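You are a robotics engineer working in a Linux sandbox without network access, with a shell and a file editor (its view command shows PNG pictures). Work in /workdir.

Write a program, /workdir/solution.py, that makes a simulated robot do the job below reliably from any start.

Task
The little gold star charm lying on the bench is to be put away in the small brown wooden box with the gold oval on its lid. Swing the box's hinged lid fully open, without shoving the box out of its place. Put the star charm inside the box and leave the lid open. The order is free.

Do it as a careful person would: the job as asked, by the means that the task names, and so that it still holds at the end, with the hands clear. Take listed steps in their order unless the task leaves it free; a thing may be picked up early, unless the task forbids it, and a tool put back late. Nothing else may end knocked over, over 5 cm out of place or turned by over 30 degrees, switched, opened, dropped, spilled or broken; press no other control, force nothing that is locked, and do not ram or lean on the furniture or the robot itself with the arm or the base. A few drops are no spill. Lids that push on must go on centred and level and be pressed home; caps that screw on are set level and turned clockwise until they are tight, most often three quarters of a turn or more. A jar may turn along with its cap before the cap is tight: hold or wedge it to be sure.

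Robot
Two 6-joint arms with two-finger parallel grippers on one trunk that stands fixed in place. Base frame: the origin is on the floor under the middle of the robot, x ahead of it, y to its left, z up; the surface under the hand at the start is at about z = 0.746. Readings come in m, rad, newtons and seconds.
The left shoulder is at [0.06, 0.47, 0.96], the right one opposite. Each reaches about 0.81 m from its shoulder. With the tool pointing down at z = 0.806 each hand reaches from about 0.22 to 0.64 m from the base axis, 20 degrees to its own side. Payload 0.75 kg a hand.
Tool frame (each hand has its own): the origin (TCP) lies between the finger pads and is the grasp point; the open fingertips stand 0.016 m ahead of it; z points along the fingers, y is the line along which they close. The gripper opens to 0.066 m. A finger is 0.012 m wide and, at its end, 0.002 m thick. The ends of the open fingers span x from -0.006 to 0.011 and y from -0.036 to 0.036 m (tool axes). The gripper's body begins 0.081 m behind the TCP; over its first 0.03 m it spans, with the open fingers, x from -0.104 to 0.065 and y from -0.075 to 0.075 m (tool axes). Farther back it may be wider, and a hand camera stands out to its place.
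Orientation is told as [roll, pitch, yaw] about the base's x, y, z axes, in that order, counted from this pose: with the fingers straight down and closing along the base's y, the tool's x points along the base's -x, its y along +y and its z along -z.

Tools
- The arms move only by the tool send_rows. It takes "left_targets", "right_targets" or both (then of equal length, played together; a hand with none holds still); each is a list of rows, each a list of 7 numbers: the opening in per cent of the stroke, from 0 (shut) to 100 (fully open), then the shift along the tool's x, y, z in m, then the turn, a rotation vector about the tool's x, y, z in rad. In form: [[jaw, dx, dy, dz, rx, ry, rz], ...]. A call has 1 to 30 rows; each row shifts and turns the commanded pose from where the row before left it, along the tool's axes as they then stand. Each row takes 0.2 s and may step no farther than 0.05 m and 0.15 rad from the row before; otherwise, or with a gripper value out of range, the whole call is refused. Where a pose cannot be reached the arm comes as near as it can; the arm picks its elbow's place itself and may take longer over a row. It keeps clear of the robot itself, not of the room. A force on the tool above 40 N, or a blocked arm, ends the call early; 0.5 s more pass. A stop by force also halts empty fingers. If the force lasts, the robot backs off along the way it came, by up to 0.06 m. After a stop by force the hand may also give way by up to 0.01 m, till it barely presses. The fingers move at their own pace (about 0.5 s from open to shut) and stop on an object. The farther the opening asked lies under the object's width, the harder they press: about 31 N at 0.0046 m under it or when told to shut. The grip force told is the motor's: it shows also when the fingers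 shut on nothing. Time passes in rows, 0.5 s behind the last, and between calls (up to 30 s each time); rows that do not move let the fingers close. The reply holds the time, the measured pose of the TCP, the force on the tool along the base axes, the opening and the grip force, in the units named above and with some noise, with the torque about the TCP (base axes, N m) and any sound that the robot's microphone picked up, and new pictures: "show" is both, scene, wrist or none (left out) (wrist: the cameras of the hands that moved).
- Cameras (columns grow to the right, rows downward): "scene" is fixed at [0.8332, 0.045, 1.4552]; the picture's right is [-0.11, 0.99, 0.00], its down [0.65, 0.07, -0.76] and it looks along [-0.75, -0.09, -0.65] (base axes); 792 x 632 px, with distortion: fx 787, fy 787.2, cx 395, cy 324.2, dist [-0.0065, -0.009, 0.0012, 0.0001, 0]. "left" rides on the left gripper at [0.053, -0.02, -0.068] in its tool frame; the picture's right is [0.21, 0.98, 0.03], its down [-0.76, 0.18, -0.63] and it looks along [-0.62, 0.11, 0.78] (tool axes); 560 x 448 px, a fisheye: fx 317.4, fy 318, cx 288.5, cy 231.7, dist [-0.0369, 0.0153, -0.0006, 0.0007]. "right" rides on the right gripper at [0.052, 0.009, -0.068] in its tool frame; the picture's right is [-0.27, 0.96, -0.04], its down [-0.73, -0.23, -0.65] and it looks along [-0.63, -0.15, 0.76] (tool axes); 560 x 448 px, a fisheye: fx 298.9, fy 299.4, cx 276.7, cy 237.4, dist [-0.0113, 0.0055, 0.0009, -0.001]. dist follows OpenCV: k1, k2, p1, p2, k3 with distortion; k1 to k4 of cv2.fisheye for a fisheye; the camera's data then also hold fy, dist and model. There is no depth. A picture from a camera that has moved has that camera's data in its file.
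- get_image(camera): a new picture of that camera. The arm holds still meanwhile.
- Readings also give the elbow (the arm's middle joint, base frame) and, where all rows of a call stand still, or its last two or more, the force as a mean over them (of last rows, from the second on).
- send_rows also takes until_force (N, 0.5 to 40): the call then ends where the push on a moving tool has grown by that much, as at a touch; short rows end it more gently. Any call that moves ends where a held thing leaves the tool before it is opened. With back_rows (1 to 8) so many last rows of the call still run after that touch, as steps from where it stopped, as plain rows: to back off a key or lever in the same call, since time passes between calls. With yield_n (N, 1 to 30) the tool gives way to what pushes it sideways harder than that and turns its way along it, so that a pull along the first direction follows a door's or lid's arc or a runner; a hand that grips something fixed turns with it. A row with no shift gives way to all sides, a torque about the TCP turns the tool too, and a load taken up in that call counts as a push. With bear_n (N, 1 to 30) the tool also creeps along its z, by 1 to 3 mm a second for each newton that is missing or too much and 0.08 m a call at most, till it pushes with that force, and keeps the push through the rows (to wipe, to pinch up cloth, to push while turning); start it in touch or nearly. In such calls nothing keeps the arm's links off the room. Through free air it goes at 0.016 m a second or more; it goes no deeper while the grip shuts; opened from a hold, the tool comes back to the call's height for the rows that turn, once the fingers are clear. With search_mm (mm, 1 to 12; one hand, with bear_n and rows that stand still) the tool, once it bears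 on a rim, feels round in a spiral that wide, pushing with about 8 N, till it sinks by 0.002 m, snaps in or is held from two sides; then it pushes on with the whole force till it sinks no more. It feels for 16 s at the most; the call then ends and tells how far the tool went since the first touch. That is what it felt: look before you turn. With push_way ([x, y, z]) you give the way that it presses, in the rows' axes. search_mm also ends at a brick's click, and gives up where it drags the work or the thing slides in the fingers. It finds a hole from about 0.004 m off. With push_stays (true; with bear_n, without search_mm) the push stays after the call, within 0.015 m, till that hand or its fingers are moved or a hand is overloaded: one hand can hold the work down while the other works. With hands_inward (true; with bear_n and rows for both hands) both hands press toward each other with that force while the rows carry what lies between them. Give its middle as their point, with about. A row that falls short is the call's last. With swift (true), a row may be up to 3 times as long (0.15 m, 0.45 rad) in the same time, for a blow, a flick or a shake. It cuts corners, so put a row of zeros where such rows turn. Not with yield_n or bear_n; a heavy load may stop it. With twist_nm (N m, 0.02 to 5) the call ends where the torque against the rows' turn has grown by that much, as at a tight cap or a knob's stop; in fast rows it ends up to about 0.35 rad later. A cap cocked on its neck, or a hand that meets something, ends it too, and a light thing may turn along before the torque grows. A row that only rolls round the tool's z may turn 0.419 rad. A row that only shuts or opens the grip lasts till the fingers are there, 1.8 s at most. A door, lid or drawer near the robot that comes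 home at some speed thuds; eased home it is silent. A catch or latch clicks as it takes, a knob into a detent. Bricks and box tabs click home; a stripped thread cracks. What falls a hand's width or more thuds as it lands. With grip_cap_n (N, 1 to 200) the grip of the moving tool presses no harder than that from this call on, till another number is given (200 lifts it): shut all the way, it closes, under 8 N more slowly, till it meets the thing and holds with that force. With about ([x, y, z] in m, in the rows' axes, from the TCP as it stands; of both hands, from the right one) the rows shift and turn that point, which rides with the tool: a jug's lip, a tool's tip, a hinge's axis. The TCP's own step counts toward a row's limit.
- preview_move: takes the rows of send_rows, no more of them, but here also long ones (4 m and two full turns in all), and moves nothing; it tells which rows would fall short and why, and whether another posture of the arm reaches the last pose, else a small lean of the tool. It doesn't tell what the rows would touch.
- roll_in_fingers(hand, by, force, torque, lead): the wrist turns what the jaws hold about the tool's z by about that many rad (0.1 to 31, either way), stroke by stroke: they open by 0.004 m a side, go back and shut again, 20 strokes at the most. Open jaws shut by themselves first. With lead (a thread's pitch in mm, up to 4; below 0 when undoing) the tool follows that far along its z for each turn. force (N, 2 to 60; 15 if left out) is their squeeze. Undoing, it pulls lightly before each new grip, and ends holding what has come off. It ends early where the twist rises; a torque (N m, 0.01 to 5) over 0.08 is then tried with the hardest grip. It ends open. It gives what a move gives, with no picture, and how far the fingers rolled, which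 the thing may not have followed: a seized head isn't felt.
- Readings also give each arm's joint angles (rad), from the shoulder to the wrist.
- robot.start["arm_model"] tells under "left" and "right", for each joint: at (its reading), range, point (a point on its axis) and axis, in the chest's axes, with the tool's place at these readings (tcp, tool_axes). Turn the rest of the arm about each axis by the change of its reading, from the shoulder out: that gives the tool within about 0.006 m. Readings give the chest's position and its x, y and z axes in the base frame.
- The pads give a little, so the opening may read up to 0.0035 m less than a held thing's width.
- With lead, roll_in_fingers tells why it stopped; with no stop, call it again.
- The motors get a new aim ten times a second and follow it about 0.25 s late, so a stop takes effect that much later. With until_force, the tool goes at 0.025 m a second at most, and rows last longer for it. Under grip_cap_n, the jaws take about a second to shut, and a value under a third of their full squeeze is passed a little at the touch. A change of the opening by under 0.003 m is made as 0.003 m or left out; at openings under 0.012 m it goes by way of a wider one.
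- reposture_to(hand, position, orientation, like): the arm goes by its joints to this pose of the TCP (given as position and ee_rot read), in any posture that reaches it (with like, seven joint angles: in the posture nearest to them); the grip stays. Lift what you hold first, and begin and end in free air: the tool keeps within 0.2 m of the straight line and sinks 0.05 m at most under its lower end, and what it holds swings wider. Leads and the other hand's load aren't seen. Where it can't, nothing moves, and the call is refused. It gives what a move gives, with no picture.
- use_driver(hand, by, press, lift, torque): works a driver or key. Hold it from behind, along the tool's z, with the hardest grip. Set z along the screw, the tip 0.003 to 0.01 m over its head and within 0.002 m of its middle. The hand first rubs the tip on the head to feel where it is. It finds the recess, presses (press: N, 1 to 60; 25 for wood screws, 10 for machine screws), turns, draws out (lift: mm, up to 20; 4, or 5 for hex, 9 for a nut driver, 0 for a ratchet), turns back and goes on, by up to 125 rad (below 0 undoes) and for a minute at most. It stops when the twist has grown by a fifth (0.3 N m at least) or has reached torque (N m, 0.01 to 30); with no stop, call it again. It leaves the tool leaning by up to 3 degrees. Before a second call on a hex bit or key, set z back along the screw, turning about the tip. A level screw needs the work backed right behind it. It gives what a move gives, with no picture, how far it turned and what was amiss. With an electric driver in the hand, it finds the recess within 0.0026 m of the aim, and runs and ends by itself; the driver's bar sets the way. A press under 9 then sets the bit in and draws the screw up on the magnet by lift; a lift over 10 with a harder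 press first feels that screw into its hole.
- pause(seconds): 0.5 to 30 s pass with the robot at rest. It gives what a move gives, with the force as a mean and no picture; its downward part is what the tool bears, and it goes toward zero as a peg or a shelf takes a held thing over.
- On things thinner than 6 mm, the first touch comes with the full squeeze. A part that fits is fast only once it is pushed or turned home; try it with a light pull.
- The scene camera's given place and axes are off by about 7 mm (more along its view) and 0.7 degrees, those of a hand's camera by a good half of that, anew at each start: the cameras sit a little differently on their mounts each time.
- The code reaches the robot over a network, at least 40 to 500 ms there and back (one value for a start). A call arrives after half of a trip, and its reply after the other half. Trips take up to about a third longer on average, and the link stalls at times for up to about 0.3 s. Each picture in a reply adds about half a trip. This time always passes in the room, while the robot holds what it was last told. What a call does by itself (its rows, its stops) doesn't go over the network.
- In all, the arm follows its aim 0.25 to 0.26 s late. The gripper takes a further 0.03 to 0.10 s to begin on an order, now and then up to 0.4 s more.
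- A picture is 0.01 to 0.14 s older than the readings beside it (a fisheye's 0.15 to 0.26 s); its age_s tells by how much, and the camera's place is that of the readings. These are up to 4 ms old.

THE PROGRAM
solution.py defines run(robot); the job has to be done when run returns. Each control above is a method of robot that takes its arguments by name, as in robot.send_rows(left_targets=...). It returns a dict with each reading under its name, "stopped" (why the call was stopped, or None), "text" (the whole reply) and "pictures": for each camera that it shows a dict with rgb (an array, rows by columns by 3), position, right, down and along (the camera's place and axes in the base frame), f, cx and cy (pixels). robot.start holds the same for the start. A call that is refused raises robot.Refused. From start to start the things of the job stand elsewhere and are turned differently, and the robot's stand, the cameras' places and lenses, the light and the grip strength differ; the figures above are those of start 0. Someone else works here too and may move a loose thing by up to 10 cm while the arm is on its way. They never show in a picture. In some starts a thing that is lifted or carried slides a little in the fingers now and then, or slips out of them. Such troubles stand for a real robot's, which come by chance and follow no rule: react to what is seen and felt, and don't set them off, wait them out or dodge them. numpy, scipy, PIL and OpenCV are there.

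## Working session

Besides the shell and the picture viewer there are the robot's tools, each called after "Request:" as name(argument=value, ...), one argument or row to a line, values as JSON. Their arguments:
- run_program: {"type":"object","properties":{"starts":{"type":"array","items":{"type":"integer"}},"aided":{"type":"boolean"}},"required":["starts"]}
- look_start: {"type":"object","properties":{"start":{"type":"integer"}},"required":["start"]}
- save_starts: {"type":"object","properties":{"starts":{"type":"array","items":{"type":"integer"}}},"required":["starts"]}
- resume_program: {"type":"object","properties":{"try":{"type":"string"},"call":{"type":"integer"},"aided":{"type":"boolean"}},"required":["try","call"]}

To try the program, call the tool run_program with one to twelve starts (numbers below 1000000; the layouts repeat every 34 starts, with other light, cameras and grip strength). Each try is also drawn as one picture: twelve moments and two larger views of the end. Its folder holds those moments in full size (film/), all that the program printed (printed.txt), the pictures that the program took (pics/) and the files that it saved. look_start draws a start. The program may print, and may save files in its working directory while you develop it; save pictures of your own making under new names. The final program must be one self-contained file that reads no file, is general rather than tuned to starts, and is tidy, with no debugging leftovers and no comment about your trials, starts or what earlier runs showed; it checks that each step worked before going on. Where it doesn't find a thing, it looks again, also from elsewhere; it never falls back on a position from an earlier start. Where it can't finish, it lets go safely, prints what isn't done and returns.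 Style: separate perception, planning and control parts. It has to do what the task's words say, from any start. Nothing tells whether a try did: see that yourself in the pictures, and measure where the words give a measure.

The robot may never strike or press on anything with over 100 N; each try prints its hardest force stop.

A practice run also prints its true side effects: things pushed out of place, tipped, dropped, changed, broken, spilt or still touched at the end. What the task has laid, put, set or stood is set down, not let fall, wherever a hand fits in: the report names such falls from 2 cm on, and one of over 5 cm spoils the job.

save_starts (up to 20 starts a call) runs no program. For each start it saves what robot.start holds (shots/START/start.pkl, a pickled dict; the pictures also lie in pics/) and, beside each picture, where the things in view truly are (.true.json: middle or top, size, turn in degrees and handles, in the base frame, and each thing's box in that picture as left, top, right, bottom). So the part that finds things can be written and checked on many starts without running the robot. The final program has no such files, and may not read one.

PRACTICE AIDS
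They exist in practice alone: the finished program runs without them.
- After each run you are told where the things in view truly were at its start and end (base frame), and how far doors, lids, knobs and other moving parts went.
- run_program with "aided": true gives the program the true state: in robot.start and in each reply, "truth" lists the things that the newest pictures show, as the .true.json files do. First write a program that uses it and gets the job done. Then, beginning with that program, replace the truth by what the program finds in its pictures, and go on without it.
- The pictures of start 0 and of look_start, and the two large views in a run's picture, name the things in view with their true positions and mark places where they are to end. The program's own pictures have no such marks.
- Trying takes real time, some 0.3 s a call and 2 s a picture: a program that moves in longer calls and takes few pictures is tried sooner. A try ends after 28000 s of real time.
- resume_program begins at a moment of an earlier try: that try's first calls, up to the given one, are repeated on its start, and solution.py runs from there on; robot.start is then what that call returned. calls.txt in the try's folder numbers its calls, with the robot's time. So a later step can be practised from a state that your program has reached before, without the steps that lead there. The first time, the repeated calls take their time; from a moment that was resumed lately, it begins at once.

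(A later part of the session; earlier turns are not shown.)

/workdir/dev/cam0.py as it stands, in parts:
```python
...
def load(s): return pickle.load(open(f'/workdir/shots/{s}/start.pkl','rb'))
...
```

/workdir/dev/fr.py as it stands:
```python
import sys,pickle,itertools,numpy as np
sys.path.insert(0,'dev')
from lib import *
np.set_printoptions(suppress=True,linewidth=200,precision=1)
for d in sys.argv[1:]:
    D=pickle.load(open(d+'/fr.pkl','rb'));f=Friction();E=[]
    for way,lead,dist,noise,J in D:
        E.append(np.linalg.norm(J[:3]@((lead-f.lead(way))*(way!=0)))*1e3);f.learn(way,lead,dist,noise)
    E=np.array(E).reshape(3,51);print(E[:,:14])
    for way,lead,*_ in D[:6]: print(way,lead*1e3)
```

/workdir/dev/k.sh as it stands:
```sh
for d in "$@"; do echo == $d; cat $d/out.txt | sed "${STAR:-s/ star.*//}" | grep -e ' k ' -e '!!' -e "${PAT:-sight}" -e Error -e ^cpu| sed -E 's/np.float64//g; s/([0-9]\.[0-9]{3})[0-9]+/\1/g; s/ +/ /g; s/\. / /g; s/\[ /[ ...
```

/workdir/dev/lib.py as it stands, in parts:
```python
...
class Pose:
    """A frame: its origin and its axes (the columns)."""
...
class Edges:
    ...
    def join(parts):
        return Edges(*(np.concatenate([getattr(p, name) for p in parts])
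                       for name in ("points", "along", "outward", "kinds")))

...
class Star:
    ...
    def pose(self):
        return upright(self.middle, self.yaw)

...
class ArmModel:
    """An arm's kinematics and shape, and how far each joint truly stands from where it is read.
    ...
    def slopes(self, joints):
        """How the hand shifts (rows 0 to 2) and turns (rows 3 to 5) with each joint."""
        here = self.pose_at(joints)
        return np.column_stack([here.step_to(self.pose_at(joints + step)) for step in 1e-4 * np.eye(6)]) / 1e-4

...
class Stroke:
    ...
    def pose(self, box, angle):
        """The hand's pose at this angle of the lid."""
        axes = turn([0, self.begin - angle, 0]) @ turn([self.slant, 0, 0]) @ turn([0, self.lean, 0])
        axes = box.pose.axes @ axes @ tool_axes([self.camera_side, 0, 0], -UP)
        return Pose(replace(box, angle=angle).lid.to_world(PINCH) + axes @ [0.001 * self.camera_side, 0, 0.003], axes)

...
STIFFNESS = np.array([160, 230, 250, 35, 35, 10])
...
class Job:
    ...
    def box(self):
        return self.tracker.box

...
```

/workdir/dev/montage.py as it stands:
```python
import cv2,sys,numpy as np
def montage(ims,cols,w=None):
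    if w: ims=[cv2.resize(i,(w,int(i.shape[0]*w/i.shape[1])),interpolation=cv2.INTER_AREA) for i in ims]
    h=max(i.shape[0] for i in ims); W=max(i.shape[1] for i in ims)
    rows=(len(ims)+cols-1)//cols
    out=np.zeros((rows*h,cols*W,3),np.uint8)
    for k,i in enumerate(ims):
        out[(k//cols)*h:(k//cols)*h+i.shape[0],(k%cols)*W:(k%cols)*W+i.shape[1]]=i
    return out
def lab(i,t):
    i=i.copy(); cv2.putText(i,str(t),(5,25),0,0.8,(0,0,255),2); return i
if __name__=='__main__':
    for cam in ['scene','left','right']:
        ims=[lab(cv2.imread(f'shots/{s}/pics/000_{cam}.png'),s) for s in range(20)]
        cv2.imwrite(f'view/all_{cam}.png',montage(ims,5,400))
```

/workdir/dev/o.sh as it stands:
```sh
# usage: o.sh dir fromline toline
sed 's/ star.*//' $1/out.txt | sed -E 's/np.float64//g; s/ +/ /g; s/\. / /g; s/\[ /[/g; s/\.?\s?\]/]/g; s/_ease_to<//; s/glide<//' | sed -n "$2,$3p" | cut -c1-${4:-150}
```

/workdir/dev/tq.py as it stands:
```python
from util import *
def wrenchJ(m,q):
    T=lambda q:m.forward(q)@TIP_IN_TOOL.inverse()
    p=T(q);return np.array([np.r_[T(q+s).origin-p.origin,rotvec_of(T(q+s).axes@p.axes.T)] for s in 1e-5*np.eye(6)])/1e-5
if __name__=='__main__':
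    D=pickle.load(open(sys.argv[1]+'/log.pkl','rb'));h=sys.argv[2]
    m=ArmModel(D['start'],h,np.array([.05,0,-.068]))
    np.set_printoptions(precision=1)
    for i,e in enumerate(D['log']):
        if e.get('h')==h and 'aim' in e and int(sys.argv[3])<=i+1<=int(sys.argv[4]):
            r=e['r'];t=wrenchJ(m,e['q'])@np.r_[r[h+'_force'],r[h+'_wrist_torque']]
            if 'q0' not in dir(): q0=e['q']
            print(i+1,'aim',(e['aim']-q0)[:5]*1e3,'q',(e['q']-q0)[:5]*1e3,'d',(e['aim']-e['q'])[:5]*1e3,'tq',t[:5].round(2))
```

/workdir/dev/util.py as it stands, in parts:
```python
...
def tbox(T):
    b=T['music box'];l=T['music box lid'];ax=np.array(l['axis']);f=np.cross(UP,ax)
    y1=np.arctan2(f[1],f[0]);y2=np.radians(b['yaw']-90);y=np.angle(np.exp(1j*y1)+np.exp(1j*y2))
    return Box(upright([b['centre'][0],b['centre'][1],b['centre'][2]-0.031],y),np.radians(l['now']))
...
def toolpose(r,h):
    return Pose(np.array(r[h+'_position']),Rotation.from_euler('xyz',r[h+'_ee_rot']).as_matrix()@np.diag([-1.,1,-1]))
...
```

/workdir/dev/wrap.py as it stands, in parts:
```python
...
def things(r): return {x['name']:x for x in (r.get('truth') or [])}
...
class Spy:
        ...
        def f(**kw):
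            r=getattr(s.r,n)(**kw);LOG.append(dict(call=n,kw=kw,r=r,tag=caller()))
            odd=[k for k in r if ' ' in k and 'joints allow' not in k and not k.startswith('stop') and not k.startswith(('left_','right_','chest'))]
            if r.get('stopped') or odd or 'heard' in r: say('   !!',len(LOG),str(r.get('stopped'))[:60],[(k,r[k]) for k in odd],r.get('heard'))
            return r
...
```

Request:
run_program(
  starts=[14,2,6,10],
  aided=true,
)

```text
start 14: the program ran to its end; ended at 561 s after 285 calls; force stops 38, the hardest at 40 N; side effects: music box crank was changed; picture: runs/037_start14/film.png
truly, at the start (base frame, m): music box lid middle [0.422, 0.0, 0.811], turned to -0.0 degrees (shut 0.0, open 100.0); star charm middle [0.314, -0.091, 0.746], turned -92.0 degrees; music box middle [0.422, 0.0, 0.774], turned 134.0 degrees; music box crank middle [0.455, 0.055, 0.773], turned to 0.5 degrees (shut 0.0, open 360.0); brush washer key middle [0.561, -0.152, 0.771], slid to -0.0 (shut 0.0, open 0.002); nail drill bit middle [0.45, 0.205, 0.754], turned to 0.0 degrees (shut 0.0, open 360.0); nail drill switch middle [0.448, 0.296, 0.773], slid to 0.0 (shut 0.0, open 0.008); nail drill middle [0.448, 0.293, 0.756], turned -89.0 degrees; brush washer mat middle [0.616, -0.193, 0.776], turned to -0.0 degrees (shut 0.0, open 360.0); brush washer middle [0.604, -0.184, 0.781], turned -126.0 degrees; water jug middle [0.575, -0.339, 0.806], turned -109.0 degrees; bangle middle [0.526, 0.068, 0.751], turned -126.0 degrees; ring middle [0.545, 0.125, 0.75], turned -126.0 degrees; make-up brush middle [0.585, -0.06, 0.753], turned 1.0 degrees; ring dish middle [0.536, 0.081, 0.749], turned -126.0 degrees; make-up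 brush middle [0.598, -0.1, 0.753], turned -10.0 degrees
truly, at the end (base frame, m): music box lid middle [0.437, 0.0, 0.811], turned to -0.0 degrees (shut 0.0, open 100.0); star charm middle [0.314, -0.091, 0.746], turned -92.0 degrees; music box middle [0.436, 0.0, 0.774], turned 130.0 degrees; bag sealer arm middle [0.448, -0.586, 0.809], turned to -0.0 degrees (shut 0.0, open 18.0); packing board middle [0.37, -0.586, 0.793], turned -88.0 degrees; nail drill switch middle [0.448, 0.296, 0.773], slid to 0.0 (shut 0.0, open 0.008); nail drill middle [0.448, 0.293, 0.756], turned -89.0 degrees; water jug middle [0.575, -0.339, 0.806], turned -109.0 degrees; bag sealer middle [0.448, -0.604, 0.769], turned -89.0 degrees; nail polish cap middle [0.576, 0.284, 0.798], turned -69.0 degrees; nail polish cap middle [0.611, 0.315, 0.798], turned -86.0 degrees; nail drill bit middle [0.45, 0.205, 0.754], turned to 0.0 degrees (shut 0.0, open 360.0); nail polish bottle middle [0.576, 0.284, 0.766], turned -69.0 degrees; tin of wax middle [0.629, -0.414, 0.76], turned -89.0 degrees; nail polish bottle middle [0.611, 0.315, 0.766], turned -86.0 degrees; lash comb middle [0.58, -0.645, 0.75], turned -89.0 degrees
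truly, parts that move: music box lid turns from 0 (shut) to 100 (open) degrees: -0 at the start, -0 to 1.9 on the way, -0 at the end; music box crank turns from 0 (shut) to 360 (open) degrees: 0.5 at the start, 0.5 to 44 on the way, 40.5 at the end; brush washer key slides from 0 (shut) to 2 (open) mm: -0 at the start, -0 to -0 on the way, -0 at the end; nail drill bit turns from 0 (shut) to 360 (open) degrees: 0 at the start, 0 to 0 on the way, 0 at the end; nail drill switch slides from 0 (shut) to 8 (open) mm: 0 at the start, 0 to 0 on the way, 0 at the end; brush washer mat turns from 0 (shut) to 360 (open) degrees: -0 at the start, -0 to -0 on the way, -0 at the end; bag sealer arm turns from 0 (shut) to 18 (open) degrees: -0 at the start, -0 to -0 on the way, -0 at the end; ultrasonic cleaner key slides from 0 (shut) to 2 (open) mm: -0 at the start, -0 to -0 on the way, -0 at the end
Setback: the left hand cannot reach that far.
Setback: the left hand was stopped: stopped in row 5 (left hand): the force on the tool passed its limit at 40 N (the readings are from after the stop); the commanded pose is now the measured one.
Setback: the left hand cannot reach that far.
Setback: the left hand was stopped: stopped in row 1 (left hand): the held thing left the tool; the commanded pose is now the measured one.
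Setback: the left hand cannot reach that far.
Setback: the left hand was stopped: stopped in row 4 (left hand): the force on the tool passed its limit at 40 N (the readings are from after the stop); the commanded pose is now the measured one.
Setback: the left hand was stopped: stopped in row 3 (left hand): the force on the tool passed its limit at 40 N (the readings are from after the stop); the commanded pose is now the measured one.
Setback: the left hand cannot reach that far.
Setback: the left hand was stopped: stopped in row 4 (left hand): the force on the tool passed its limit at 40 N (the readings are from after the stop); the commanded pose is now the measured one.
Setback: the left hand cannot reach that far.
Setback: the left hand cannot reach that far.
Setback: the left hand was stopped: stopped in row 4 (left hand): the force on the tool passed its limit at 40 N (the readings are from after the stop); the commanded pose is now the measured one.
Setback: the hands cannot both reach the box.
Setback: the hands cannot both reach the box.
Not done: the lid is not fully open and the star is not in the box.

start 2: the program ran to its end; ended at 439 s after 206 calls; force stops 0; side effects: none; picture: runs/037_start2/film.png
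truly, at the start (base frame, m): music box lid middle [0.349, -0.005, 0.819], turned to -0.0 degrees (shut 0.0, open 100.0); star charm middle [0.335, -0.085, 0.754], turned -44.0 degrees; music box middle [0.349, -0.004, 0.782], turned -38.0 degrees; music box crank middle [0.324, -0.064, 0.781], turned to 0.5 degrees (shut 0.0, open 360.0); brush washer key middle [0.503, -0.152, 0.779], slid to -0.0 (shut 0.0, open 0.002); ring middle [0.506, 0.121, 0.758], turned -90.0 degrees; nail drill bit middle [0.493, 0.186, 0.763], turned to 0.0 degrees (shut 0.0, open 360.0); bangle middle [0.524, 0.062, 0.76], turned -90.0 degrees; ring dish middle [0.524, 0.08, 0.757], turned -90.0 degrees; nail drill switch middle [0.481, 0.277, 0.781], slid to 0.0 (shut 0.0, open 0.008); ring middle [0.544, 0.12, 0.759], turned -90.0 degrees; make-up brush middle [0.517, -0.087, 0.761], turned -5.0 degrees; nail drill middle [0.481, 0.273, 0.764], turned -83.0 degrees; make-up brush middle [0.52, -0.057, 0.761], turned -5.0 degrees; brush washer mat middle [0.565, -0.18, 0.785], turned to -0.0 degrees (shut 0.0, open 360.0); make-up brush middle [0.522, -0.027, 0.761], turned -5.0 degrees
truly, at the end (base frame, m): music box lid middle [0.381, 0.048, 0.857], turned to 100.0 degrees (shut 0.0, open 100.0); star charm middle [0.271, -0.044, 0.754], turned -42.0 degrees; music box middle [0.351, 0.003, 0.782], turned -33.0 degrees; bag sealer arm middle [0.326, -0.565, 0.818], turned to -0.0 degrees (shut 0.0, open 18.0); gel brush middle [0.57, 0.412, 0.831], turned -95.0 degrees; gel brush middle [0.572, 0.439, 0.831], turned -95.0 degrees; packing board middle [0.248, -0.556, 0.801], turned -95.0 degrees; water jug middle [0.514, -0.319, 0.814], turned -157.0 degrees; loose nail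 tip middle [0.482, 0.413, 0.754], turned 30.0 degrees; tin of wax middle [0.518, -0.489, 0.768], turned -95.0 degrees; tin of wax middle [0.524, -0.414, 0.768], turned -95.0 degrees; bag sealer middle [0.324, -0.582, 0.777], turned -95.0 degrees; gel brush pot middle [0.571, 0.425, 0.794], turned -95.0 degrees; emery board middle [0.49, 0.512, 0.753], turned -92.0 degrees; nail drill switch middle [0.481, 0.277, 0.781], slid to 0.0 (shut 0.0, open 0.008); loose nail tip middle [0.516, 0.4, 0.754], turned -75.0 degrees
truly, parts that move: music box lid turns from 0 (shut) to 100 (open) degrees: -0 at the start, -0 to 100 on the way, 100 at the end; music box crank turns from 0 (shut) to 360 (open) degrees: 0.5 at the start, 0.5 to 6.2 on the way, 6.2 at the end; brush washer key slides from 0 (shut) to 2 (open) mm: -0 at the start, -0 to -0 on the way, -0 at the end; nail drill bit turns from 0 (shut) to 360 (open) degrees: 0 at the start, 0 to 0 on the way, 0 at the end; nail drill switch slides from 0 (shut) to 8 (open) mm: 0 at the start, 0 to 0 on the way, 0 at the end; brush washer mat turns from 0 (shut) to 360 (open) degrees: -0 at the start, -0 to -0 on the way, -0 at the end; ultrasonic cleaner key slides from 0 (shut) to 2 (open) mm: -0 at the start, -0 to -0 on the way, -0 at the end; bag sealer arm turns from 0 (shut) to 18 (open) degrees: -0 at the start, -0 to -0 on the way, -0 at the end
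Setback: the work is not where it was.
Setback: no hand reaches the star.
Setback: no hand reaches the star.
Setback: no hand reaches the star.
Setback: no hand reaches the star.
Setback: no hand reaches the star.
Setback: no hand reaches the star.
Setback: no hand reaches the star.
Setback: no hand reaches the star.
Setback: no hand reaches the star.
Setback: no hand reaches the star.
Setback: no hand reaches the star.
Setback: no hand reaches the star.
Setback: no hand reaches the star.
Not done: the star is not in the box.

start 6: the program ran to its end; ended at 270 s after 148 calls; force stops 0; side effects: none; picture: runs/037_start6/film.png
truly, at the start (base frame, m): music box lid middle [0.317, 0.182, 0.815], turned to -0.0 degrees (shut 0.0, open 100.0); star charm middle [0.424, -0.153, 0.75], turned -70.0 degrees; music box middle [0.317, 0.182, 0.778], turned 45.0 degrees; gel brush middle [0.58, 0.464, 0.827], turned -90.0 degrees; nail drill switch middle [0.487, 0.31, 0.777], slid to 0.0 (shut 0.0, open 0.008); gel brush middle [0.58, 0.491, 0.827], turned -90.0 degrees; nail drill middle [0.486, 0.307, 0.76], turned -116.0 degrees; loose nail tip middle [0.435, 0.493, 0.75], turned 1.0 degrees; nail polish cap middle [0.606, 0.403, 0.802], turned -114.0 degrees; nail polish cap middle [0.606, 0.367, 0.802], turned -87.0 degrees; music box crank middle [0.373, 0.15, 0.777], turned to 0.5 degrees (shut 0.0, open 360.0); loose nail tip middle [0.503, 0.462, 0.75], turned -80.0 degrees; gel brush pot middle [0.58, 0.478, 0.79], turned -90.0 degrees; nail drill bit middle [0.447, 0.228, 0.759], turned to 0.0 degrees (shut 0.0, open 360.0); nail polish bottle middle [0.606, 0.403, 0.771], turned -114.0 degrees; emery board middle [0.492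, 0.557, 0.749], turned -87.0 degrees
truly, at the end (base frame, m): music box lid middle [0.277, 0.223, 0.853], turned to 100.0 degrees (shut 0.0, open 100.0); star charm middle [0.284, 0.181, 0.778], turned -35.0 degrees; music box middle [0.317, 0.187, 0.778], turned 47.0 degrees; bag sealer arm middle [0.429, -0.531, 0.814], turned to -0.0 degrees (shut 0.0, open 18.0); packing board middle [0.351, -0.529, 0.759], turned -89.0 degrees; loose nail tip middle [0.435, 0.493, 0.75], turned 1.0 degrees; bag sealer middle [0.429, -0.549, 0.773], turned -90.0 degrees; nail drill switch middle [0.487, 0.31, 0.777], slid to 0.0 (shut 0.0, open 0.008); nail drill middle [0.486, 0.307, 0.76], turned -116.0 degrees; nail polish cap middle [0.606, 0.403, 0.802], turned -114.0 degrees; emery board middle [0.492, 0.557, 0.749], turned -87.0 degrees; nail polish cap middle [0.606, 0.367, 0.802], turned -87.0 degrees; water jug middle [0.56, -0.286, 0.81], turned -110.0 degrees; nail polish cap middle [0.603, 0.303, 0.802], turned -91.0 degrees; emery board middle [0.525, 0.572, 0.749], turned -97.0 degrees; nail drill bit middle [0.447, 0.228, 0.759], turned to 0.0 degrees (shut 0.0, open 360.0)
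truly, parts that move: music box lid turns from 0 (shut) to 100 (open) degrees: -0 at the start, -0 to 100 on the way, 100 at the end; nail drill switch slides from 0 (shut) to 8 (open) mm: 0 at the start, 0 to 0 on the way, 0 at the end; music box crank turns from 0 (shut) to 360 (open) degrees: 0.5 at the start, 0.5 to 1 on the way, 0.9 at the end; nail drill bit turns from 0 (shut) to 360 (open) degrees: 0 at the start, 0 to 0 on the way, 0 at the end; bag sealer arm turns from 0 (shut) to 18 (open) degrees: -0 at the start, -0 to -0 on the way, -0 at the end; brush washer key slides from 0 (shut) to 2 (open) mm: -0 at the start, -0 to -0 on the way, -0 at the end; music box swan turns from 0 (shut) to 360 (open) degrees: 0 at the start, 0 to 0 on the way, -0 at the end; brush washer mat turns from 0 (shut) to 360 (open) degrees: -0 at the start, -0 to -0 on the way, -0 at the end
The lid is open and the star lies in the box.

start 10: the program ran to its end; ended at 276 s after 141 calls; force stops 0; side effects: none; picture: runs/037_start10/film.png
truly, at the start (base frame, m): music box lid middle [0.368, 0.142, 0.822], turned to -0.0 degrees (shut 0.0, open 100.0); star charm middle [0.377, -0.09, 0.757], turned 3.0 degrees; music box middle [0.368, 0.142, 0.785], turned -67.0 degrees; music box crank middle [0.317, 0.102, 0.784], turned to 0.5 degrees (shut 0.0, open 360.0); brush washer key middle [0.466, -0.205, 0.782], slid to -0.0 (shut 0.0, open 0.002); make-up brush middle [0.512, -0.038, 0.764], turned 2.0 degrees; make-up brush middle [0.532, -0.074, 0.764], turned 1.0 degrees; bangle middle [0.54, 0.054, 0.763], turned -89.0 degrees; make-up brush middle [0.532, -0.104, 0.764], turned 1.0 degrees; ring dish middle [0.539, 0.071, 0.76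], turned -89.0 degrees; brush washer mat middle [0.534, -0.204, 0.787], turned to -0.0 degrees (shut 0.0, open 360.0); brush washer middle [0.52, -0.204, 0.792], turned -89.0 degrees; nail drill switch middle [0.437, 0.296, 0.784], slid to 0.0 (shut 0.0, open 0.008); nail polish cap middle [0.51, 0.323, 0.809], turned -39.0 degrees; nail polish cap middle [0.53, 0.234, 0.809], turned -33.0 degrees; nail drill middle [0.439, 0.292, 0.767], turned -66.0 degrees
truly, at the end (base frame, m): music box lid middle [0.419, 0.16, 0.859], turned to 99.6 degrees (shut 0.0, open 100.0); star charm middle [0.376, 0.18, 0.785], turned -124.0 degrees; music box middle [0.369, 0.141, 0.785], turned -68.0 degrees; gel brush middle [0.534, 0.425, 0.834], turned -89.0 degrees; gel brush middle [0.535, 0.398, 0.834], turned -89.0 degrees; bag sealer arm middle [0.389, -0.598, 0.82], turned to -0.0 degrees (shut 0.0, open 18.0); gel brush pot middle [0.534, 0.411, 0.796], turned -89.0 degrees; nail drill switch middle [0.437, 0.296, 0.784], slid to 0.0 (shut 0.0, open 0.008); loose nail tip middle [0.448, 0.39, 0.756], turned 36.0 degrees; emery board middle [0.445, 0.491, 0.756], turned 94.0 degrees; water jug middle [0.519, -0.353, 0.816], turned -109.0 degrees; emery board middle [0.479, 0.505, 0.756], turned -96.0 degrees; nail drill middle [0.439, 0.292, 0.767], turned -66.0 degrees; packing board middle [0.311, -0.597, 0.766], turned -89.0 degrees; nail polish bottle middle [0.51, 0.323, 0.777], turned -39.0 degrees; loose nail tip middle [0.509, 0.526, 0.756], turned 11.0 degrees
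truly, parts that move: music box lid turns from 0 (shut) to 100 (open) degrees: -0 at the start, -0 to 99.6 on the way, 99.6 at the end; music box crank turns from 0 (shut) to 360 (open) degrees: 0.5 at the start, 0.5 to 5.3 on the way, 5.3 at the end; brush washer key slides from 0 (shut) to 2 (open) mm: -0 at the start, -0 to -0 on the way, -0 at the end; brush washer mat turns from 0 (shut) to 360 (open) degrees: -0 at the start, -0 to -0 on the way, -0 at the end; nail drill switch slides from 0 (shut) to 8 (open) mm: 0 at the start, 0 to 0 on the way, 0 at the end; bag sealer arm turns from 0 (shut) to 18 (open) degrees: -0 at the start, -0 to -0 on the way, -0 at the end; nail drill bit turns from 0 (shut) to 360 (open) degrees: 0 at the start, 0 to 0 on the way, 0 at the end; music box swan turns from 0 (shut) to 360 (open) degrees: -0 at the start, -0.2 to 2.4 on the way, 2.4 at the end
Setback: the left hand was stopped: stopped in row 10 (left hand): the held thing left the tool; the commanded pose is now the measured one.
The lid is open and the star lies in the box.
```

```bash
cd /workdir; PAT=zzz bash dev/k.sh runs/037_start14 | grep -v '!! [0-9]' | head -30; bash dev/o.sh runs/037_start14 22 85 135; grep -h slit runs/037_*/out.txt | sed 's/ box.*//' | sort -u -k4 | head -30
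```

```text
== runs/037_start14
 k slit_depth 9 .35 facing .67 a 1.0 lid -0.0 box [.422,.0,.774] 134.0 t0
 k plan_unlatch 13 Straddle('left',cs=-1,wall=1,lean=0.0) 
 k tab_height 43 814.2 w 64.5 tq .6 Fz 0 lid -0.0 box [.421,.0,.775] 135.0 t1
 !! Setback 52 the left hand cannot reach that far
 !! Setback 52 the left hand cannot reach that far
 !! Setback 57 the left hand was stopped: stopped in row 5 (left hand): the force on the tool passed its limit at 40 N (the readings are from after th
 k slit_depth 62 .30 facing .61 a .6 lid -0.0 box [.425,.0,.774] 132.0 t0
 k plan_unlatch 62 Straddle('left',cs=-1,wall=1,lean=-0.07) 
 k tab_height 100 813.6 w 63.8 tq 1.2 Fz 0 lid .0 box [.424,.0,.775] 133.0 t1
 !! Setback 106 the left hand cannot reach that far
 k slit_depth 114 .30 facing .60 a .4 lid -0.0 box [.431,.0,.774] 131.0 t0
 k plan_unlatch 114 Straddle('left',cs=-1,wall=1,lean=-0.07) 
 k tab_height 147 813.1 w 63.8 tq -0.2 Fz -1 lid .0 box [.431,.001,.774] 132.0 t0
 k tab_height 150 812.9 w 64.3 tq 2.3 Fz -1 lid .1 box [.433,-0.001,.774] 131.0 t0
 k tab_height 152 812.9 w 65.8 tq 2.4 Fz -0 lid .1 box [.435,-0.002,.774] 130.0 t0
 !! Setback 156 the left hand was stopped: stopped in row 1 (left hand): the held thing left the tool; the commanded pose is now the measured one
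 k slit_depth 164 .29 facing .61 a .3 lid -0.0 box [.436,.0,.774] 130.0 t0
 k plan_unlatch 164 Straddle('left',cs=-1,wall=1,lean=-0.15) 
 !! Setback 182 the left hand cannot reach that far
 !! Setback 182 the left hand cannot reach that far
 !! Setback 188 the left hand was stopped: stopped in row 4 (left hand): the force on the tool passed its limit at 40 N (the readings are from after t
 !! Setback 193 the left hand was stopped: stopped in row 3 (left hand): the force on the tool passed its limit at 40 N (the readings are from after t
 k slit_depth 198 .36 facing .66 a .5 lid -0.0 box [.436,.0,.774] 130.0 t0
 k plan_unlatch 198 Straddle('left',cs=-1,wall=1,lean=-0.25) 
 !! Setback 216 the left hand cannot reach that far
 !! Setback 222 the left hand was stopped: stopped in row 4 (left hand): the force on the tool passed its limit at 40 N (the readings are from after t
 k slit_depth 227 .34 facing .63 a .3 lid -0.0 box [.436,.0,.774] 130.0 t0
 k plan_unlatch 227 Straddle('left',cs=-1,wall=1,lean=-0.25) 
 !! Setback 245 the left hand cannot reach that far
25 l limber<home_in<unlatch at [455.1 45.6 848.5] miss [1.1 -1.4 0.3] w 66.0 F [4 -4 7] lid -0.0 box [0.422, 0.0, 0.774] 134.0 t0
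26 l limber<home_in<unlatch at [453 46.9 846.3] miss [-1.2 -0.5 -1.9] w 66.0 F [26 -27 -1] lid -0.0 box [0.422, 0.0, 0.774] 134.0 t0
 sight 27 left 0.87 [0.2 -2 1.2] [-0.2 -0.2 -0.9] lid 0.1 box [430.2 -1.7 746.6] 44.4 lid -0.0 box [0.422, 0.0, 0.774] 134.0 t0
28 l settle<<lambda> at [456.5 49.4 827.4] miss [1.6 0.5 1.5] w 66.0 F [-25 24 -1] lid -0.0 box [0.422, 0.0, 0.774] 134.0 t0
 sight 29 left 0.86 [0.4 -0.3 0.6] [-0.1 -0.1 -0.2] lid 0.1 box [430.2 -1.7 746.5] 44.2 lid -0.0 box [0.422, 0.0, 0.774] 134.0 t0
30 l unlatch<open_lid at [450.8 52.2 791.9] miss [-0.4 -0.6 1.2] w 66.0 F [-22 21 2] lid -0.0 box [0.422, 0.0, 0.774] 134.0 t0
 sight 31 left 0.83 [-0.1 -0.3 0.2] [-0.1 0.1 -0] lid 0.0 box [430.3 -1.9 746.5] 44.2 lid -0.0 box [0.422, 0.0, 0.774] 134.0 t0
 !! 32 stopped in row 6 (left hand): the force on the tool passed i [] None
33 l take_straddle<unlatch at [443.7 54.2 788.7] miss [2 2.6 1.3] w 66.0 F [28 -25 -6] lid 0.0 box [0.421, 0.0, 0.774] 135.0 t0
34 l set_jaws<take_straddle<unlatch at [443.5 54.2 788.8] w 65.3 F [26 -25 -0] lid -0.0 box [0.421, 0.0, 0.774] 135.0 t0
 sight 35 left 0.82 [-1.1 0.8 -0.4] [-0.2 0.1 0.8] lid 0.0 box [429.5 -1.1 746.5] 44.9 lid -0.0 box [0.421, 0.0, 0.774] 135.0 t0
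36 r settle<holding_down at [443.5 -60.2 829] miss [-0.1 1.1 2.9] w 0.0 F [2 2 5] lid -0.0 box [0.421, 0.0, 0.774] 135.0 t0
37 r settle<holding_down at [443.4 -60.6 826.4] miss [-0.1 0.6 0.3] w 0.0 F [3 3 5] lid -0.0 box [0.421, 0.0, 0.774] 135.0 t0
38 r holding_down<__enter__ at [444.4 -60.7 821.1] miss [0.9 0.5 3.9] w 0.0 F [4 3 8] lid -0.0 box [0.421, 0.0, 0.774] 135.0 t0
39 r bear_down<press at [444.5 -60.9 820.9] w 0.0 F [11 10 18] lid 0.0 box [0.421, 0.0, 0.774] 135.0 t0
40 r bear_down<press at [444.5 -61 820.8] w 0.0 F [9 10 19] lid 0.0 box [0.421, 0.0, 0.774] 135.0 t0
41 r bear_down<press at [443.6 -62 820.8] w 0.0 F [8 8 24] lid -0.0 box [0.421, 0.0, 0.775] 135.0 t1
42 l set_jaws<twist_lid_up<unlatch at [442.3 52.9 790.9] w 64.5 F [28 -24 0] lid -0.0 box [0.421, 0.0, 0.775] 135.0 t1
 k tab_height 43 814.2 w 64.5 tq 0.6 Fz 0 lid -0.0 box [0.421, 0.0, 0.775] 135.0 t1
44 l urge<twist_lid_up at [442.5 52.6 790.6] w 64.8 F [4 -3 -2] lid 0.1 box [0.421, 0.0, 0.775] 135.0 t1
45 l urge<twist_lid_up at [444.9 51.5 789.3] w 65.0 F [25 -20 -1] lid 0.2 box [0.422, -0.001, 0.775] 134.0 t1
46 l set_jaws<twist_lid_up<unlatch at [448.3 50.8 790.3] w 66.0 F [20 -16 -6] lid 0.0 box [0.423, -0.001, 0.775] 133.0 t1
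47 l urge<twist_lid_up at [452.7 50.1 795] w 66.0 F [-24 23 2] lid -0.0 box [0.425, -0.001, 0.776] 131.0 t3
48 l set_jaws<leave_straddle<unlatch at [452.7 50.1 794.9] w 66.0 F [-22 21 2] lid -0.0 box [0.425, -0.001, 0.776] 131.0 t3
49 l leave_straddle<unlatch at [464.4 58.7 800.7] miss [0.6 0.5 0.8] w 66.0 F [-28 22 1] lid -0.0 box [0.424, -0.001, 0.776] 132.0 t3
50 r urge<holding_down at [445 -61.9 820.8] w 0.0 F [-9 -10 16] lid -0.0 box [0.425, 0.0, 0.774] 132.0 t0
51 r relax<holding_down at [446.8 -59.5 824.1] w 0.0 F [-8 -8 -2] lid -0.0 box [0.425, 0.0, 0.774] 132.0 t0
52 r holding_down<__exit__ at [447.3 -58.3 855] miss [0.5 1.2 0.9] w 0.0 F [1 1 -9] lid -0.0 box [0.425, 0.0, 0.774] 132.0 t0
 !! Setback 52 the left hand cannot reach that far
 !! Setback 52 the left hand cannot reach that far
53 r travel<travel<park at [366.6 -440.6 1042.2] miss [-3.3 -0.6 2.2] w 0.0 F [14 2 3] lid -0.0 box [0.425, 0.0, 0.774] 132.0 t0
 !! 54 stopped in row 4 (left hand): the force on the tool passed i [] None
 !! 55 stopped in row 6 (left hand): the force on the tool passed i [] None
 !! 56 stopped in row 3 (left hand): the force on the tool passed i [] None
 !! 57 stopped in row 5 (left hand): the force on the tool passed i [] None
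 !! Setback 57 the left hand was stopped: stopped in row 5 (left hand): the force on the tool passed its limit at 40 N (the readings ar
 !! 58 stopped in row 4 (left hand): the force on the tool passed i [] None
 !! 59 stopped in row 9 (left hand): the force on the tool passed i [] None
61 l travel<travel<looks_latched at [482.7 74.2 848.3] miss [-0.4 -0.1 3.5] w 66.0 F [24 -20 -1] lid -0.0 box [0.425, 0.0, 0.774] 132.0
 sight 62 left 0.87 [2.8 -2.4 0] [-0.1 -0 -3.1] lid 0.6 box [431.5 -2.4 747.3] 42.4 lid -0.0 box [0.425, 0.0, 0.774] 132.0 t0
 k slit_depth 62 0.30 facing 0.61 a 0.6 lid -0.0 box [0.425, 0.0, 0.774] 132.0 t0
 k plan_unlatch 62 Straddle(hand='left', camera_side=-1, wall=1, lean=-0.07) 
63 l travel<travel<park at [366.4 440.9 1043.4] miss [-3.6 0.9 3.3] w 66.0 F [15 -2 5] lid -0.0 box [0.425, 0.0, 0.774] 132.0 t0
64 r travel<travel<home_in at [446.7 -62.9 866.3] miss [3.7 -0 -4.7] w 0.0 F [-11 -11 2] lid -0.0 box [0.425, 0.0, 0.774] 132.0 t0
65 r limber<home_in<unlatch at [443.4 -53.2 875.8] miss [-1.3 0.2 -5.4] w 0.0 F [-2 -2 -8] lid -0.0 box [0.425, 0.0, 0.774] 132.0 t0
66 r limber<home_in<unlatch at [452.3 -58.9 881.1] miss [0.3 -2.3 -0.7] w 0.0 F [-14 -12 -1] lid -0.0 box [0.425, 0.0, 0.774] 132.0 t0
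67 r limber<home_in<unlatch at [450.3 -61.1 867.4] miss [0.4 0.1 -0.3] w 0.0 F [2 2 5] lid -0.0 box [0.425, 0.0, 0.774] 132.0 t0
68 r limber<home_in<unlatch at [447.8 -63.4 860.8] miss [1.1 -0.5 -5.5] w 0.0 F [16 14 -3] lid -0.0 box [0.425, 0.0, 0.774] 132.0 t0
 sight 69 right 0.9 [2.4 2.4 -0.4] [0.3 -0.5 -0.3] lid 0.0 box [432.5 -1.2 746.6] 42.3 lid -0.0 box [0.425, 0.0, 0.774] 132.0 t0
70 r settle<<lambda> at [443.9 -62.2 833] miss [0.1 -0.5 0.7] w 0.0 F [2 2 6] lid -0.0 box [0.425, 0.0, 0.774] 132.0 t0
 sight 71 right 0.89 [0.2 0.2 0.5] [0.1 -0.4 0.2] lid 0.0 box [431.8 -1.5 746.7] 42.3 lid -0.0 box [0.425, 0.0, 0.774] 132.0 t0
72 l travel<travel<home_in at [458.8 48.4 840.6] miss [-1 -1.1 -3.8] w 66.0 F [-22 22 1] lid -0.0 box [0.425, 0.0, 0.774] 132.0 t0
73 l limber<home_in<unlatch at [467.2 53.4 847.6] miss [-0.1 0.9 -7] w 66.0 F [-5 4 -9] lid -0.0 box [0.425, 0.0, 0.774] 132.0 t0
74 l limber<home_in<unlatch at [462.2 44.9 857.9] miss [0.9 -1 1.7] w 66.0 F [-7 7 -7] lid -0.0 box [0.425, 0.0, 0.774] 132.0 t0
75 l limber<home_in<unlatch at [460.2 47.6 843.8] miss [1.6 -0.4 3.1] w 66.0 F [6 -5 7] lid -0.0 box [0.425, 0.0, 0.774] 132.0 t0
76 l limber<home_in<unlatch at [459.2 48.4 839.9] miss [0.4 -0 -0.6] w 66.0 F [27 -28 -2] lid -0.0 box [0.425, 0.0, 0.774] 132.0 t0
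 sight 77 left 0.88 [1.3 0 0.7] [-0.1 -0 -0.5] lid 0.0 box [432.7 -1.4 746.7] 42.0 lid -0.0 box [0.425, 0.0, 0.774] 132.0 t0
78 l settle<<lambda> at [461.3 49.1 828.6] miss [0.3 -0.4 2.1] w 66.0 F [-26 25 -1] lid -0.0 box [0.425, 0.0, 0.774] 132.0 t0
 sight 79 left 0.87 [0.6 -0.5 0.3] [-0.2 -0 0] lid 0.0 box [433.1 -1.6 746.7] 42.0 lid -0.0 box [0.425, 0.0, 0.774] 132.0 t0
80 l unlatch<open_lid at [456.9 52.3 787.5] miss [-0.9 -1.2 -1.6] w 66.0 F [-20 18 2] lid -0.0 box [0.425, 0.0, 0.774] 132.0 t0
 sight 81 left 0.79 [0 -0.5 0.5] [-0.1 0 -0.1] lid 0.0 box [433.1 -1.9 746.7] 41.9 lid -0.0 box [0.425, 0.0, 0.774] 132.0 t0
82 l settle<take_straddle at [456.9 52.3 786.9] miss [-1 -0.9 -2.2] w 66.0 F [10 -11 -7] lid -0.0 box [0.425, 0.0, 0.774] 132.0 t0
 !! 83 stopped in row 3 (left hand): the force on the tool passed i [] None
84 l settle<take_straddle at [456.5 54 788.5] miss [-1.4 0.9 -0.6] w 66.0 F [-6 6 -8] lid -0.0 box [0.425, 0.0, 0.774] 132.0 t0
   k slit_depth 8 0.16 facing 0.64 a 0.1  lid -0.0
   k slit_depth 8 0.18 facing 0.63 a 0.4  lid -0.0
   k slit_depth 9 0.23 facing 0.63 a 0.4  lid -0.0
   k slit_depth 164 0.29 facing 0.61 a 0.3  lid -0.0
   k slit_depth 114 0.30 facing 0.60 a 0.4  lid -0.0
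   k slit_depth 62 0.30 facing 0.61 a 0.6  lid -0.0
   k slit_depth 253 0.31 facing 0.64 a 0.3  lid -0.0
   k slit_depth 227 0.34 facing 0.63 a 0.3  lid -0.0
   k slit_depth 281 0.34 facing 0.64 a 0.3  lid -0.0
   k slit_depth 283 0.35 facing 0.63 a 0.4  lid -0.0
   k slit_depth 9 0.35 facing 0.67 a 1.0  lid -0.0
   k slit_depth 198 0.36 facing 0.66 a 0.5  lid -0.0
   k slit_depth 61 0.58 facing 0.63 a 2.8  lid 2.6
   k slit_depth 56 0.64 facing 0.65 a 3.1  lid 3.2
   k slit_depth 67 0.66 facing 0.67 a 3.2  lid 2.6
```

```bash
cd /workdir; ls runs | tr '\n' ' '; cat dev/tw.py; python dev/tw.py runs/037_start14 36 52 2>&1 | tail -20
```

```text
002_start6 003_start0 003_start1 004_start10 005_start16 005_start5 005_start8 006_start15 006_start16 006_start19 006_start3 006_start5 007_start10 007_start3 008_start1 008_start10 008_start3 009_start1 009_start2 010_start1 010_start3 010_start6 011_start3 012_start1 012_start14 012_start3 013_start1 013_start15 013_start19 013_start2 014_start2 014_start3 015_start3 016_start15 016_start3 017_start3 018_start0 018_start5 019_start11 019_start12 019_start13 019_start4 019_start7 019_start8 019_start9 020_start3 021_start3 022_start15 022_start2 022_start3 025_start0 025_start1 025_start3 026_start0 027_start0 027_start1 027_start14 027_start19 028_start1 029_start1 030_start1 030_start14 031_start1 031_start14 031_start19 032_start1 032_start14 032_start19 033_start1 033_start19 034_start1 034_start19 035_start0 035_start5 035_start7 036_start10 036_start14 036_start17 036_start2 036_start3 036_start6 037_start10 037_start14 037_start2 037_start6 from util import *
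D=pickle.load(open(sys.argv[1]+'/log.pkl','rb'));L=D['log'];box=tbox(things(D['start']));p0=None;A=box.pose.axes
lo,hi=(int(sys.argv[2]),int(sys.argv[3])) if len(sys.argv)>2 else (0,999)
I=lambda v:' '.join('%d'%x for x in np.round(v));F=lambda v:' '.join('%.1f'%x for x in v)
h=None
for i,e in enumerate(L):
    if 'take_straddle' in e['tag'] and 'set_jaws' in e['tag']: h=e['h'];p0=Pose(*e['pose'])
    if 'home_in' in e['tag'] or 'park' in e['tag']: h=None
    if h and 'left_force' in e['r'] and lo<=i+1<=hi:
        r=e['r'];o=other_hand(h);T=things(r);P=Pose(*e['pose']) if e.get('h')==h else None
        b=T.get('music box');bs=f"box {I((np.array(b['centre'])-box.pose.origin-0.031*UP)@A*1e3)} {b['yaw']:.0f} t{b['tilt']}" if b else ''
        print(i+1,e['tag'].replace('_play<','').replace('_ease_to<','')[:6],f"w{r[h+'_width']*1e3:.1f} g{r[h+'_grasp_force']:.0f}",f"p {F((P.origin-p0.origin)@A*1e3)} r {F(np.degrees(rotvec_of(P.axes@p0.axes.T)@A))}" if P else '-','F',I(r[h+'_force']@A),'T %.1f'%(r[h+'_wrist_torque']@A[:,0]),'H',I(r[o+'_force']@A),'lid',T.get('music box lid',{}).get('now'),bs,'STOP' if r['stopped'] else '')
36 glide< w65.3 g7 - F 2 -37 0 T 0.3 H 2 0 5 lid -0.0 box -1 1 0 135 t0 
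37 glide< w65.3 g7 - F 3 -36 1 T 0.3 H 4 0 5 lid -0.0 box -1 1 0 135 t0 
38 glide< w65.3 g7 - F 2 -36 0 T 0.5 H 5 -1 8 lid -0.0 box -1 1 0 135 t0 
39 bear_d w65.3 g8 - F 2 -36 -1 T 0.5 H 15 -1 18 lid 0.0 box -1 1 0 135 t0 
40 bear_d w65.3 g7 - F 2 -36 0 T 0.4 H 13 0 19 lid 0.0 box -1 1 0 135 t0 
41 bear_d w65.3 g8 - F 2 -30 -1 T -0.3 H 11 0 24 lid -0.0 box -1 1 1 135 t1 
42 set_ja w64.5 g30 p -1.7 -0.2 2.2 r -0.2 0.2 -0.1 F 3 -37 0 T 0.6 H 14 -1 26 lid -0.0 box -1 1 1 135 t1 
44 urge<t w64.8 g31 p -1.8 -0.5 1.8 r -0.7 0.3 -0.1 F 1 -5 -2 T 1.2 H 13 0 24 lid 0.1 box -1 1 1 135 t1 
45 urge<t w65.0 g32 p -0.9 -3.0 0.5 r -2.0 0.2 -0.6 F 4 -32 -1 T 1.9 H 13 -1 25 lid 0.2 box -1 -1 1 134 t1 
46 set_ja w66.0 g0 p 1.0 -5.8 1.5 r -3.0 -0.1 -0.7 F 3 -26 -6 T 0.8 H 12 -1 25 lid 0.0 box 0 -1 1 133 t1 
47 urge<t w66.0 g0 p 3.7 -9.4 6.2 r -4.5 0.3 -12.2 F -1 33 2 T -0.5 H 10 0 26 lid -0.0 box 1 -3 2 131 t3 
48 set_ja w66.0 g0 p 3.7 -9.4 6.1 r -4.5 0.4 -12.3 F -1 31 2 T -0.5 H 8 -1 26 lid -0.0 box 1 -3 2 131 t3 
49 glide< w66.0 g0 p 18.1 -11.4 11.9 r -0.3 -0.1 -6.3 F -5 35 1 T -0.5 H 10 -1 25 lid -0.0 box 1 -2 2 132 t3 
50 urge<h w66.0 g0 - F -4 35 0 T -0.5 H -13 -1 16 lid -0.0 box 2 -2 0 132 t0 
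51 relax< w66.0 g0 - F -4 36 1 T -0.5 H -11 0 -2 lid -0.0 box 2 -2 0 132 t0 
52 glide< w66.0 g0 - F -4 35 1 T -0.5 H 1 0 -9 lid -0.0 box 2 -2 0 132 t0 
```

```bash
cd /workdir; cat > dev/hp.py <<'EOF'
from util import *
I=lambda v:' '.join('%d'%x for x in np.round(v));F=lambda v:' '.join('%.1f'%x for x in v)
for d in sys.argv[1:]:
  D=pickle.load(open(d+'/log.pkl','rb'));L=D['log'];box=tbox(things(D['start']));A=box.pose.axes;print(d);n=0
  for i,e in enumerate(L):
    if ('holding_down' in e['tag'] or 'bear_down' in e['tag']) and 'h' in e and 'settle' not in e['tag'] and n<7:
        n+=1;h=e['h'];r=e['r'];m=ArmModel(D['start'],h,np.zeros(3));tp=toolpose(r,h);f=np.array(r[h+'_force']);z=tp.axes[:,2];Lw=m.wrist_to_tip[2]
        M=np.array(r[h+'_wrist_torque'])+np.cross(z*(Lw-.016),f);perp=np.cross(M,z)/Lw
        P=Pose(*e['pose']);perp=P.axes@(perp@tp.axes);z=P.axes[:,2]
        tau=np.r_[f,np.array(r[h+'_wrist_torque'])-np.cross(tp.axes[:,2]*.016,f)]@m.slopes(e['q'])
        real=perp+z*(f[2]-5-perp[2])/z[2];T=things(r)
        print(i+1,e['tag'].replace('_ease_to<','')[:6],'z',F(z@A),'p',F((P.origin-box.pose.origin)@A*1e3),'read',I(f@A),'real',F(real@A),'tau',F(tau[:5]),'K*lead',F((STIFFNESS*(e['q']-e['aim']))[:5]),'t',T.get('music box',{}).get('tilt'))
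EOF
python dev/hp.py runs/037_start{14,2,6,10}
```

```text
runs/037_start14
38 glide< z 0.4 0.1 -0.9 p -26.2 -59.2 78.1 read 5 -1 8 real 4.2 0.3 3.2 tau -0.4 -4.7 -4.0 0.2 -1.1 K*lead -0.1 -4.3 -1.7 0.3 0.2 t 0
39 bear_d z 0.4 0.1 -0.9 p -26.2 -59.4 77.9 read 15 -1 18 real 13.2 1.0 13.3 tau -0.8 -11.6 -10.6 0.7 -3.6 K*lead 0.2 -10.1 -3.9 0.3 -0.6 t 0
40 bear_d z 0.4 0.1 -0.9 p -26.3 -59.4 77.8 read 13 0 19 real 15.0 1.7 14.3 tau -0.1 -12.6 -11.1 0.8 -4.0 K*lead 0.2 -12.7 -5.3 0.4 -0.9 t 0
41 bear_d z 0.4 0.1 -0.9 p -27.6 -59.6 77.8 read 11 0 24 real 12.2 1.4 19.2 tau -0.2 -14.9 -11.8 0.8 -3.8 K*lead 0.1 -14.8 -7.5 0.4 -0.7 t 1
50 urge<h z 0.4 0.1 -0.9 p -26.6 -60.4 77.8 read -13 -1 16 real -11.0 0.2 11.0 tau -0.4 -7.1 -0.8 0.2 1.4 K*lead -0.5 -10.7 -2.5 0.2 -0.2 t 0
51 relax< z 0.4 0.1 -0.9 p -23.6 -60.0 81.1 read -11 0 -2 real -6.1 0.5 -6.8 tau 0.1 2.0 3.9 -0.2 1.8 K*lead 0.2 2.1 -2.3 -0.1 0.2 t 0
52 glide< z 0.4 0.1 -0.9 p -22.4 -59.4 112.0 read 1 0 -9 real 5.9 0.5 -14.3 tau -0.1 4.6 2.3 -0.2 -0.0 K*lead -0.1 7.0 1.8 0.3 -0.2 t 0
runs/037_start2
36 glide< z 0.4 0.3 -0.8 p -37.9 -49.0 74.1 read -2 1 8 real 1.6 1.3 2.8 tau 0.7 -3.6 -2.5 -0.3 -0.1 K*lead 0.5 -4.8 -0.9 -0.1 0.4 t 0
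37 bear_d z 0.5 0.4 -0.8 p -37.8 -49.0 73.9 read 0 10 16 real 3.9 9.5 10.9 tau 1.2 -8.7 -8.2 -1.4 -1.5 K*lead 1.0 -9.6 -3.2 -1.2 0.1 t 0
38 bear_d z 0.5 0.4 -0.8 p -37.9 -49.1 73.9 read 1 7 21 real 4.4 9.8 16.0 tau 0.9 -11.3 -9.3 -1.9 -1.5 K*lead 1.3 -12.7 -5.1 -1.5 0.0 t 0
39 bear_d z 0.4 0.4 -0.8 p -38.0 -49.1 73.8 read -1 4 24 real 3.6 5.3 19.3 tau 1.3 -12.2 -8.8 -1.9 -0.9 K*lead 1.3 -14.2 -5.9 -1.5 -0.1 t 0
61 urge<h z 0.4 0.3 -0.8 p -38.6 -49.4 73.8 read -3 -4 14 real -1.3 -0.3 8.6 tau 1.2 -6.2 -2.7 -0.5 -0.2 K*lead 1.8 -7.6 -1.8 -0.9 -0.3 t 0
62 relax< z 0.5 0.3 -0.8 p -37.5 -48.8 74.8 read 0 1 0 real 3.2 2.4 -5.5 tau -0.2 0.2 -0.1 0.1 0.0 K*lead -0.1 1.1 0.3 -0.5 0.1 t 0
63 glide< z 0.5 0.3 -0.8 p -36.2 -48.3 105.2 read 1 -1 -10 real 4.0 3.9 -14.9 tau -0.4 4.5 3.0 0.4 0.0 K*lead -0.3 6.2 1.5 -0.2 0.0 t 0
runs/037_start6
38 glide< z -0.1 0.5 -0.8 p -35.4 -42.2 75.0 read -4 5 6 real -3.2 6.0 1.4 tau 0.5 -4.7 -3.8 -0.1 -1.4 K*lead 0.8 -2.4 -3.5 -0.1 0.5 t 0
39 bear_d z -0.1 0.5 -0.8 p -35.3 -42.1 74.8 read -6 7 11 real -8.2 11.9 5.8 tau 1.5 -8.9 -7.2 -0.1 -3.3 K*lead 1.1 -7.2 -6.4 -0.3 -0.4 t 0
40 bear_d z -0.1 0.5 -0.8 p -33.8 -43.3 74.9 read -14 20 16 real -14.2 22.9 10.9 tau 2.1 -14.0 -12.9 -0.5 -6.1 K*lead 1.2 -10.6 -7.3 -0.4 -0.6 t 0
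54 relax< z -0.1 0.5 -0.8 p -34.4 -43.4 75.2 read -7 13 0 real -6.9 13.8 -5.3 tau 0.3 -1.4 -3.5 -0.1 -2.2 K*lead 0.4 2.7 0.2 -0.3 0.0 t 0
55 glide< z -0.1 0.5 -0.8 p -33.0 -43.9 104.4 read -1 2 -9 real -2.4 7.5 -13.6 tau -0.2 5.2 2.5 0.1 0.2 K*lead 0.1 7.8 2.2 -0.3 0.1 t 0
runs/037_start10
40 glide< z 0.3 0.2 -0.9 p -38.4 -50.6 74.4 read -1 0 15 real 2.4 -1.0 9.6 tau 0.1 -5.6 -3.0 -0.7 0.8 K*lead -0.3 -4.2 -3.0 -0.1 0.7 t 0
41 bear_d z 0.3 0.2 -0.9 p -38.6 -50.5 74.1 read -4 2 21 real -0.3 2.4 16.5 tau 1.0 -9.0 -6.3 -1.5 0.1 K*lead -0.0 -7.6 -3.8 -0.6 0.5 t 0
42 bear_d z 0.3 0.2 -0.9 p -38.6 -50.4 74.1 read -4 4 25 real -0.0 3.6 19.9 tau 0.7 -10.4 -7.4 -1.9 0.1 K*lead 0.1 -8.8 -4.0 -0.9 0.5 t 0
51 relax< z 0.3 0.2 -0.9 p -39.2 -50.8 74.9 read -4 4 2 real -2.0 4.4 -2.8 tau 0.5 -1.5 -2.5 -0.2 -1.0 K*lead -0.0 1.4 0.0 -0.0 0.1 t 0
52 glide< z 0.3 0.2 -0.9 p -38.8 -50.7 105.4 read 1 1 -8 real 1.9 3.2 -13.1 tau -0.4 3.1 1.9 0.3 -0.4 K*lead -0.0 5.7 1.0 -0.1 0.1 t 0
```

```bash
cd /workdir; cat dev/stiff.py; cat dev/tq2.py | head -30; ls -la dev/stiff.py dev/tq.py dev/tq2.py dev/fr.py
```

```text
from util import *
np.set_printoptions(precision=1)
for run in sys.argv[1:]:
    D=pickle.load(open(f'runs/{run}/log.pkl','rb'))
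    for h in HANDS:
      k=ArmModel(D['start'],h,np.array([.05,0,-.068]));print(run,h)
      for i,e in enumerate(D['log']):
        if 'aim' not in e or e['h']!=h or 'push' not in e['tag'] or i%4>1: continue
        r=e['r'];q=e['q'];T=lambda q:k.forward(q)@TIP_IN_TOOL.inverse();t0=T(q)
        J=np.array([np.r_[T(q+s).origin-t0.origin,rotvec_of(T(q+s).axes@t0.axes.T)]/1e-5 for s in 1e-5*np.eye(6)])
        tau=-J@np.r_[r[h+'_force'],r[h+'_wrist_torque']]
        print(i+1,(e['aim']-q)*1e3,' '.join('%.2f'%x for x in tau))
from util import *
np.set_printoptions(precision=1)
run,h,a,b=sys.argv[1],sys.argv[2],int(sys.argv[3]),int(sys.argv[4])
D=pickle.load(open(f'runs/{run}/log.pkl','rb'))
k=ArmModel(D['start'],h,np.array([.05,0,-.068]));q0=None;aim=None
for i,e in enumerate(D['log']):
    if 'aim' in e and e['h']==h: aim=e['aim']
    if 'aim' not in e or not a<=i+1<=b: continue
    r=e['r'];q=k.inverse(toolpose(r,h)@TIP_IN_TOOL);T=lambda q:k.forward(q)@TIP_IN_TOOL.inverse();t0=T(q)
    if q0 is None:q0=q
    J=np.array([np.r_[T(q+s).origin-t0.origin,rotvec_of(T(q+s).axes@t0.axes.T)]/1e-5 for s in 1e-5*np.eye(6)])
    tau=-J@np.r_[r[h+'_force'],r[h+'_wrist_torque']]
    f=lambda v,p:' '.join(p%x for x in v)
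    print(i+1,'q',f((q-q0)*1e3,'%.0f'),'| lead',f((aim-q)*1e3,'%.0f'),'| tau',f(tau,'%.1f'),'| w %.1f'%(r[h+'_width']*1e3))
print('per Nm about front', (J[:,3:]@-tbox(things(D['start'])).front).round(2))
-rw-r--r-- 1 agent agent 464 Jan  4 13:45 dev/fr.py
-rw-r--r-- 1 agent agent 659 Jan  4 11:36 dev/stiff.py
-rw-r--r-- 1 agent agent 763 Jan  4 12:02 dev/tq.py
-rw-r--r-- 1 agent agent 900 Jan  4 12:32 dev/tq2.py
```

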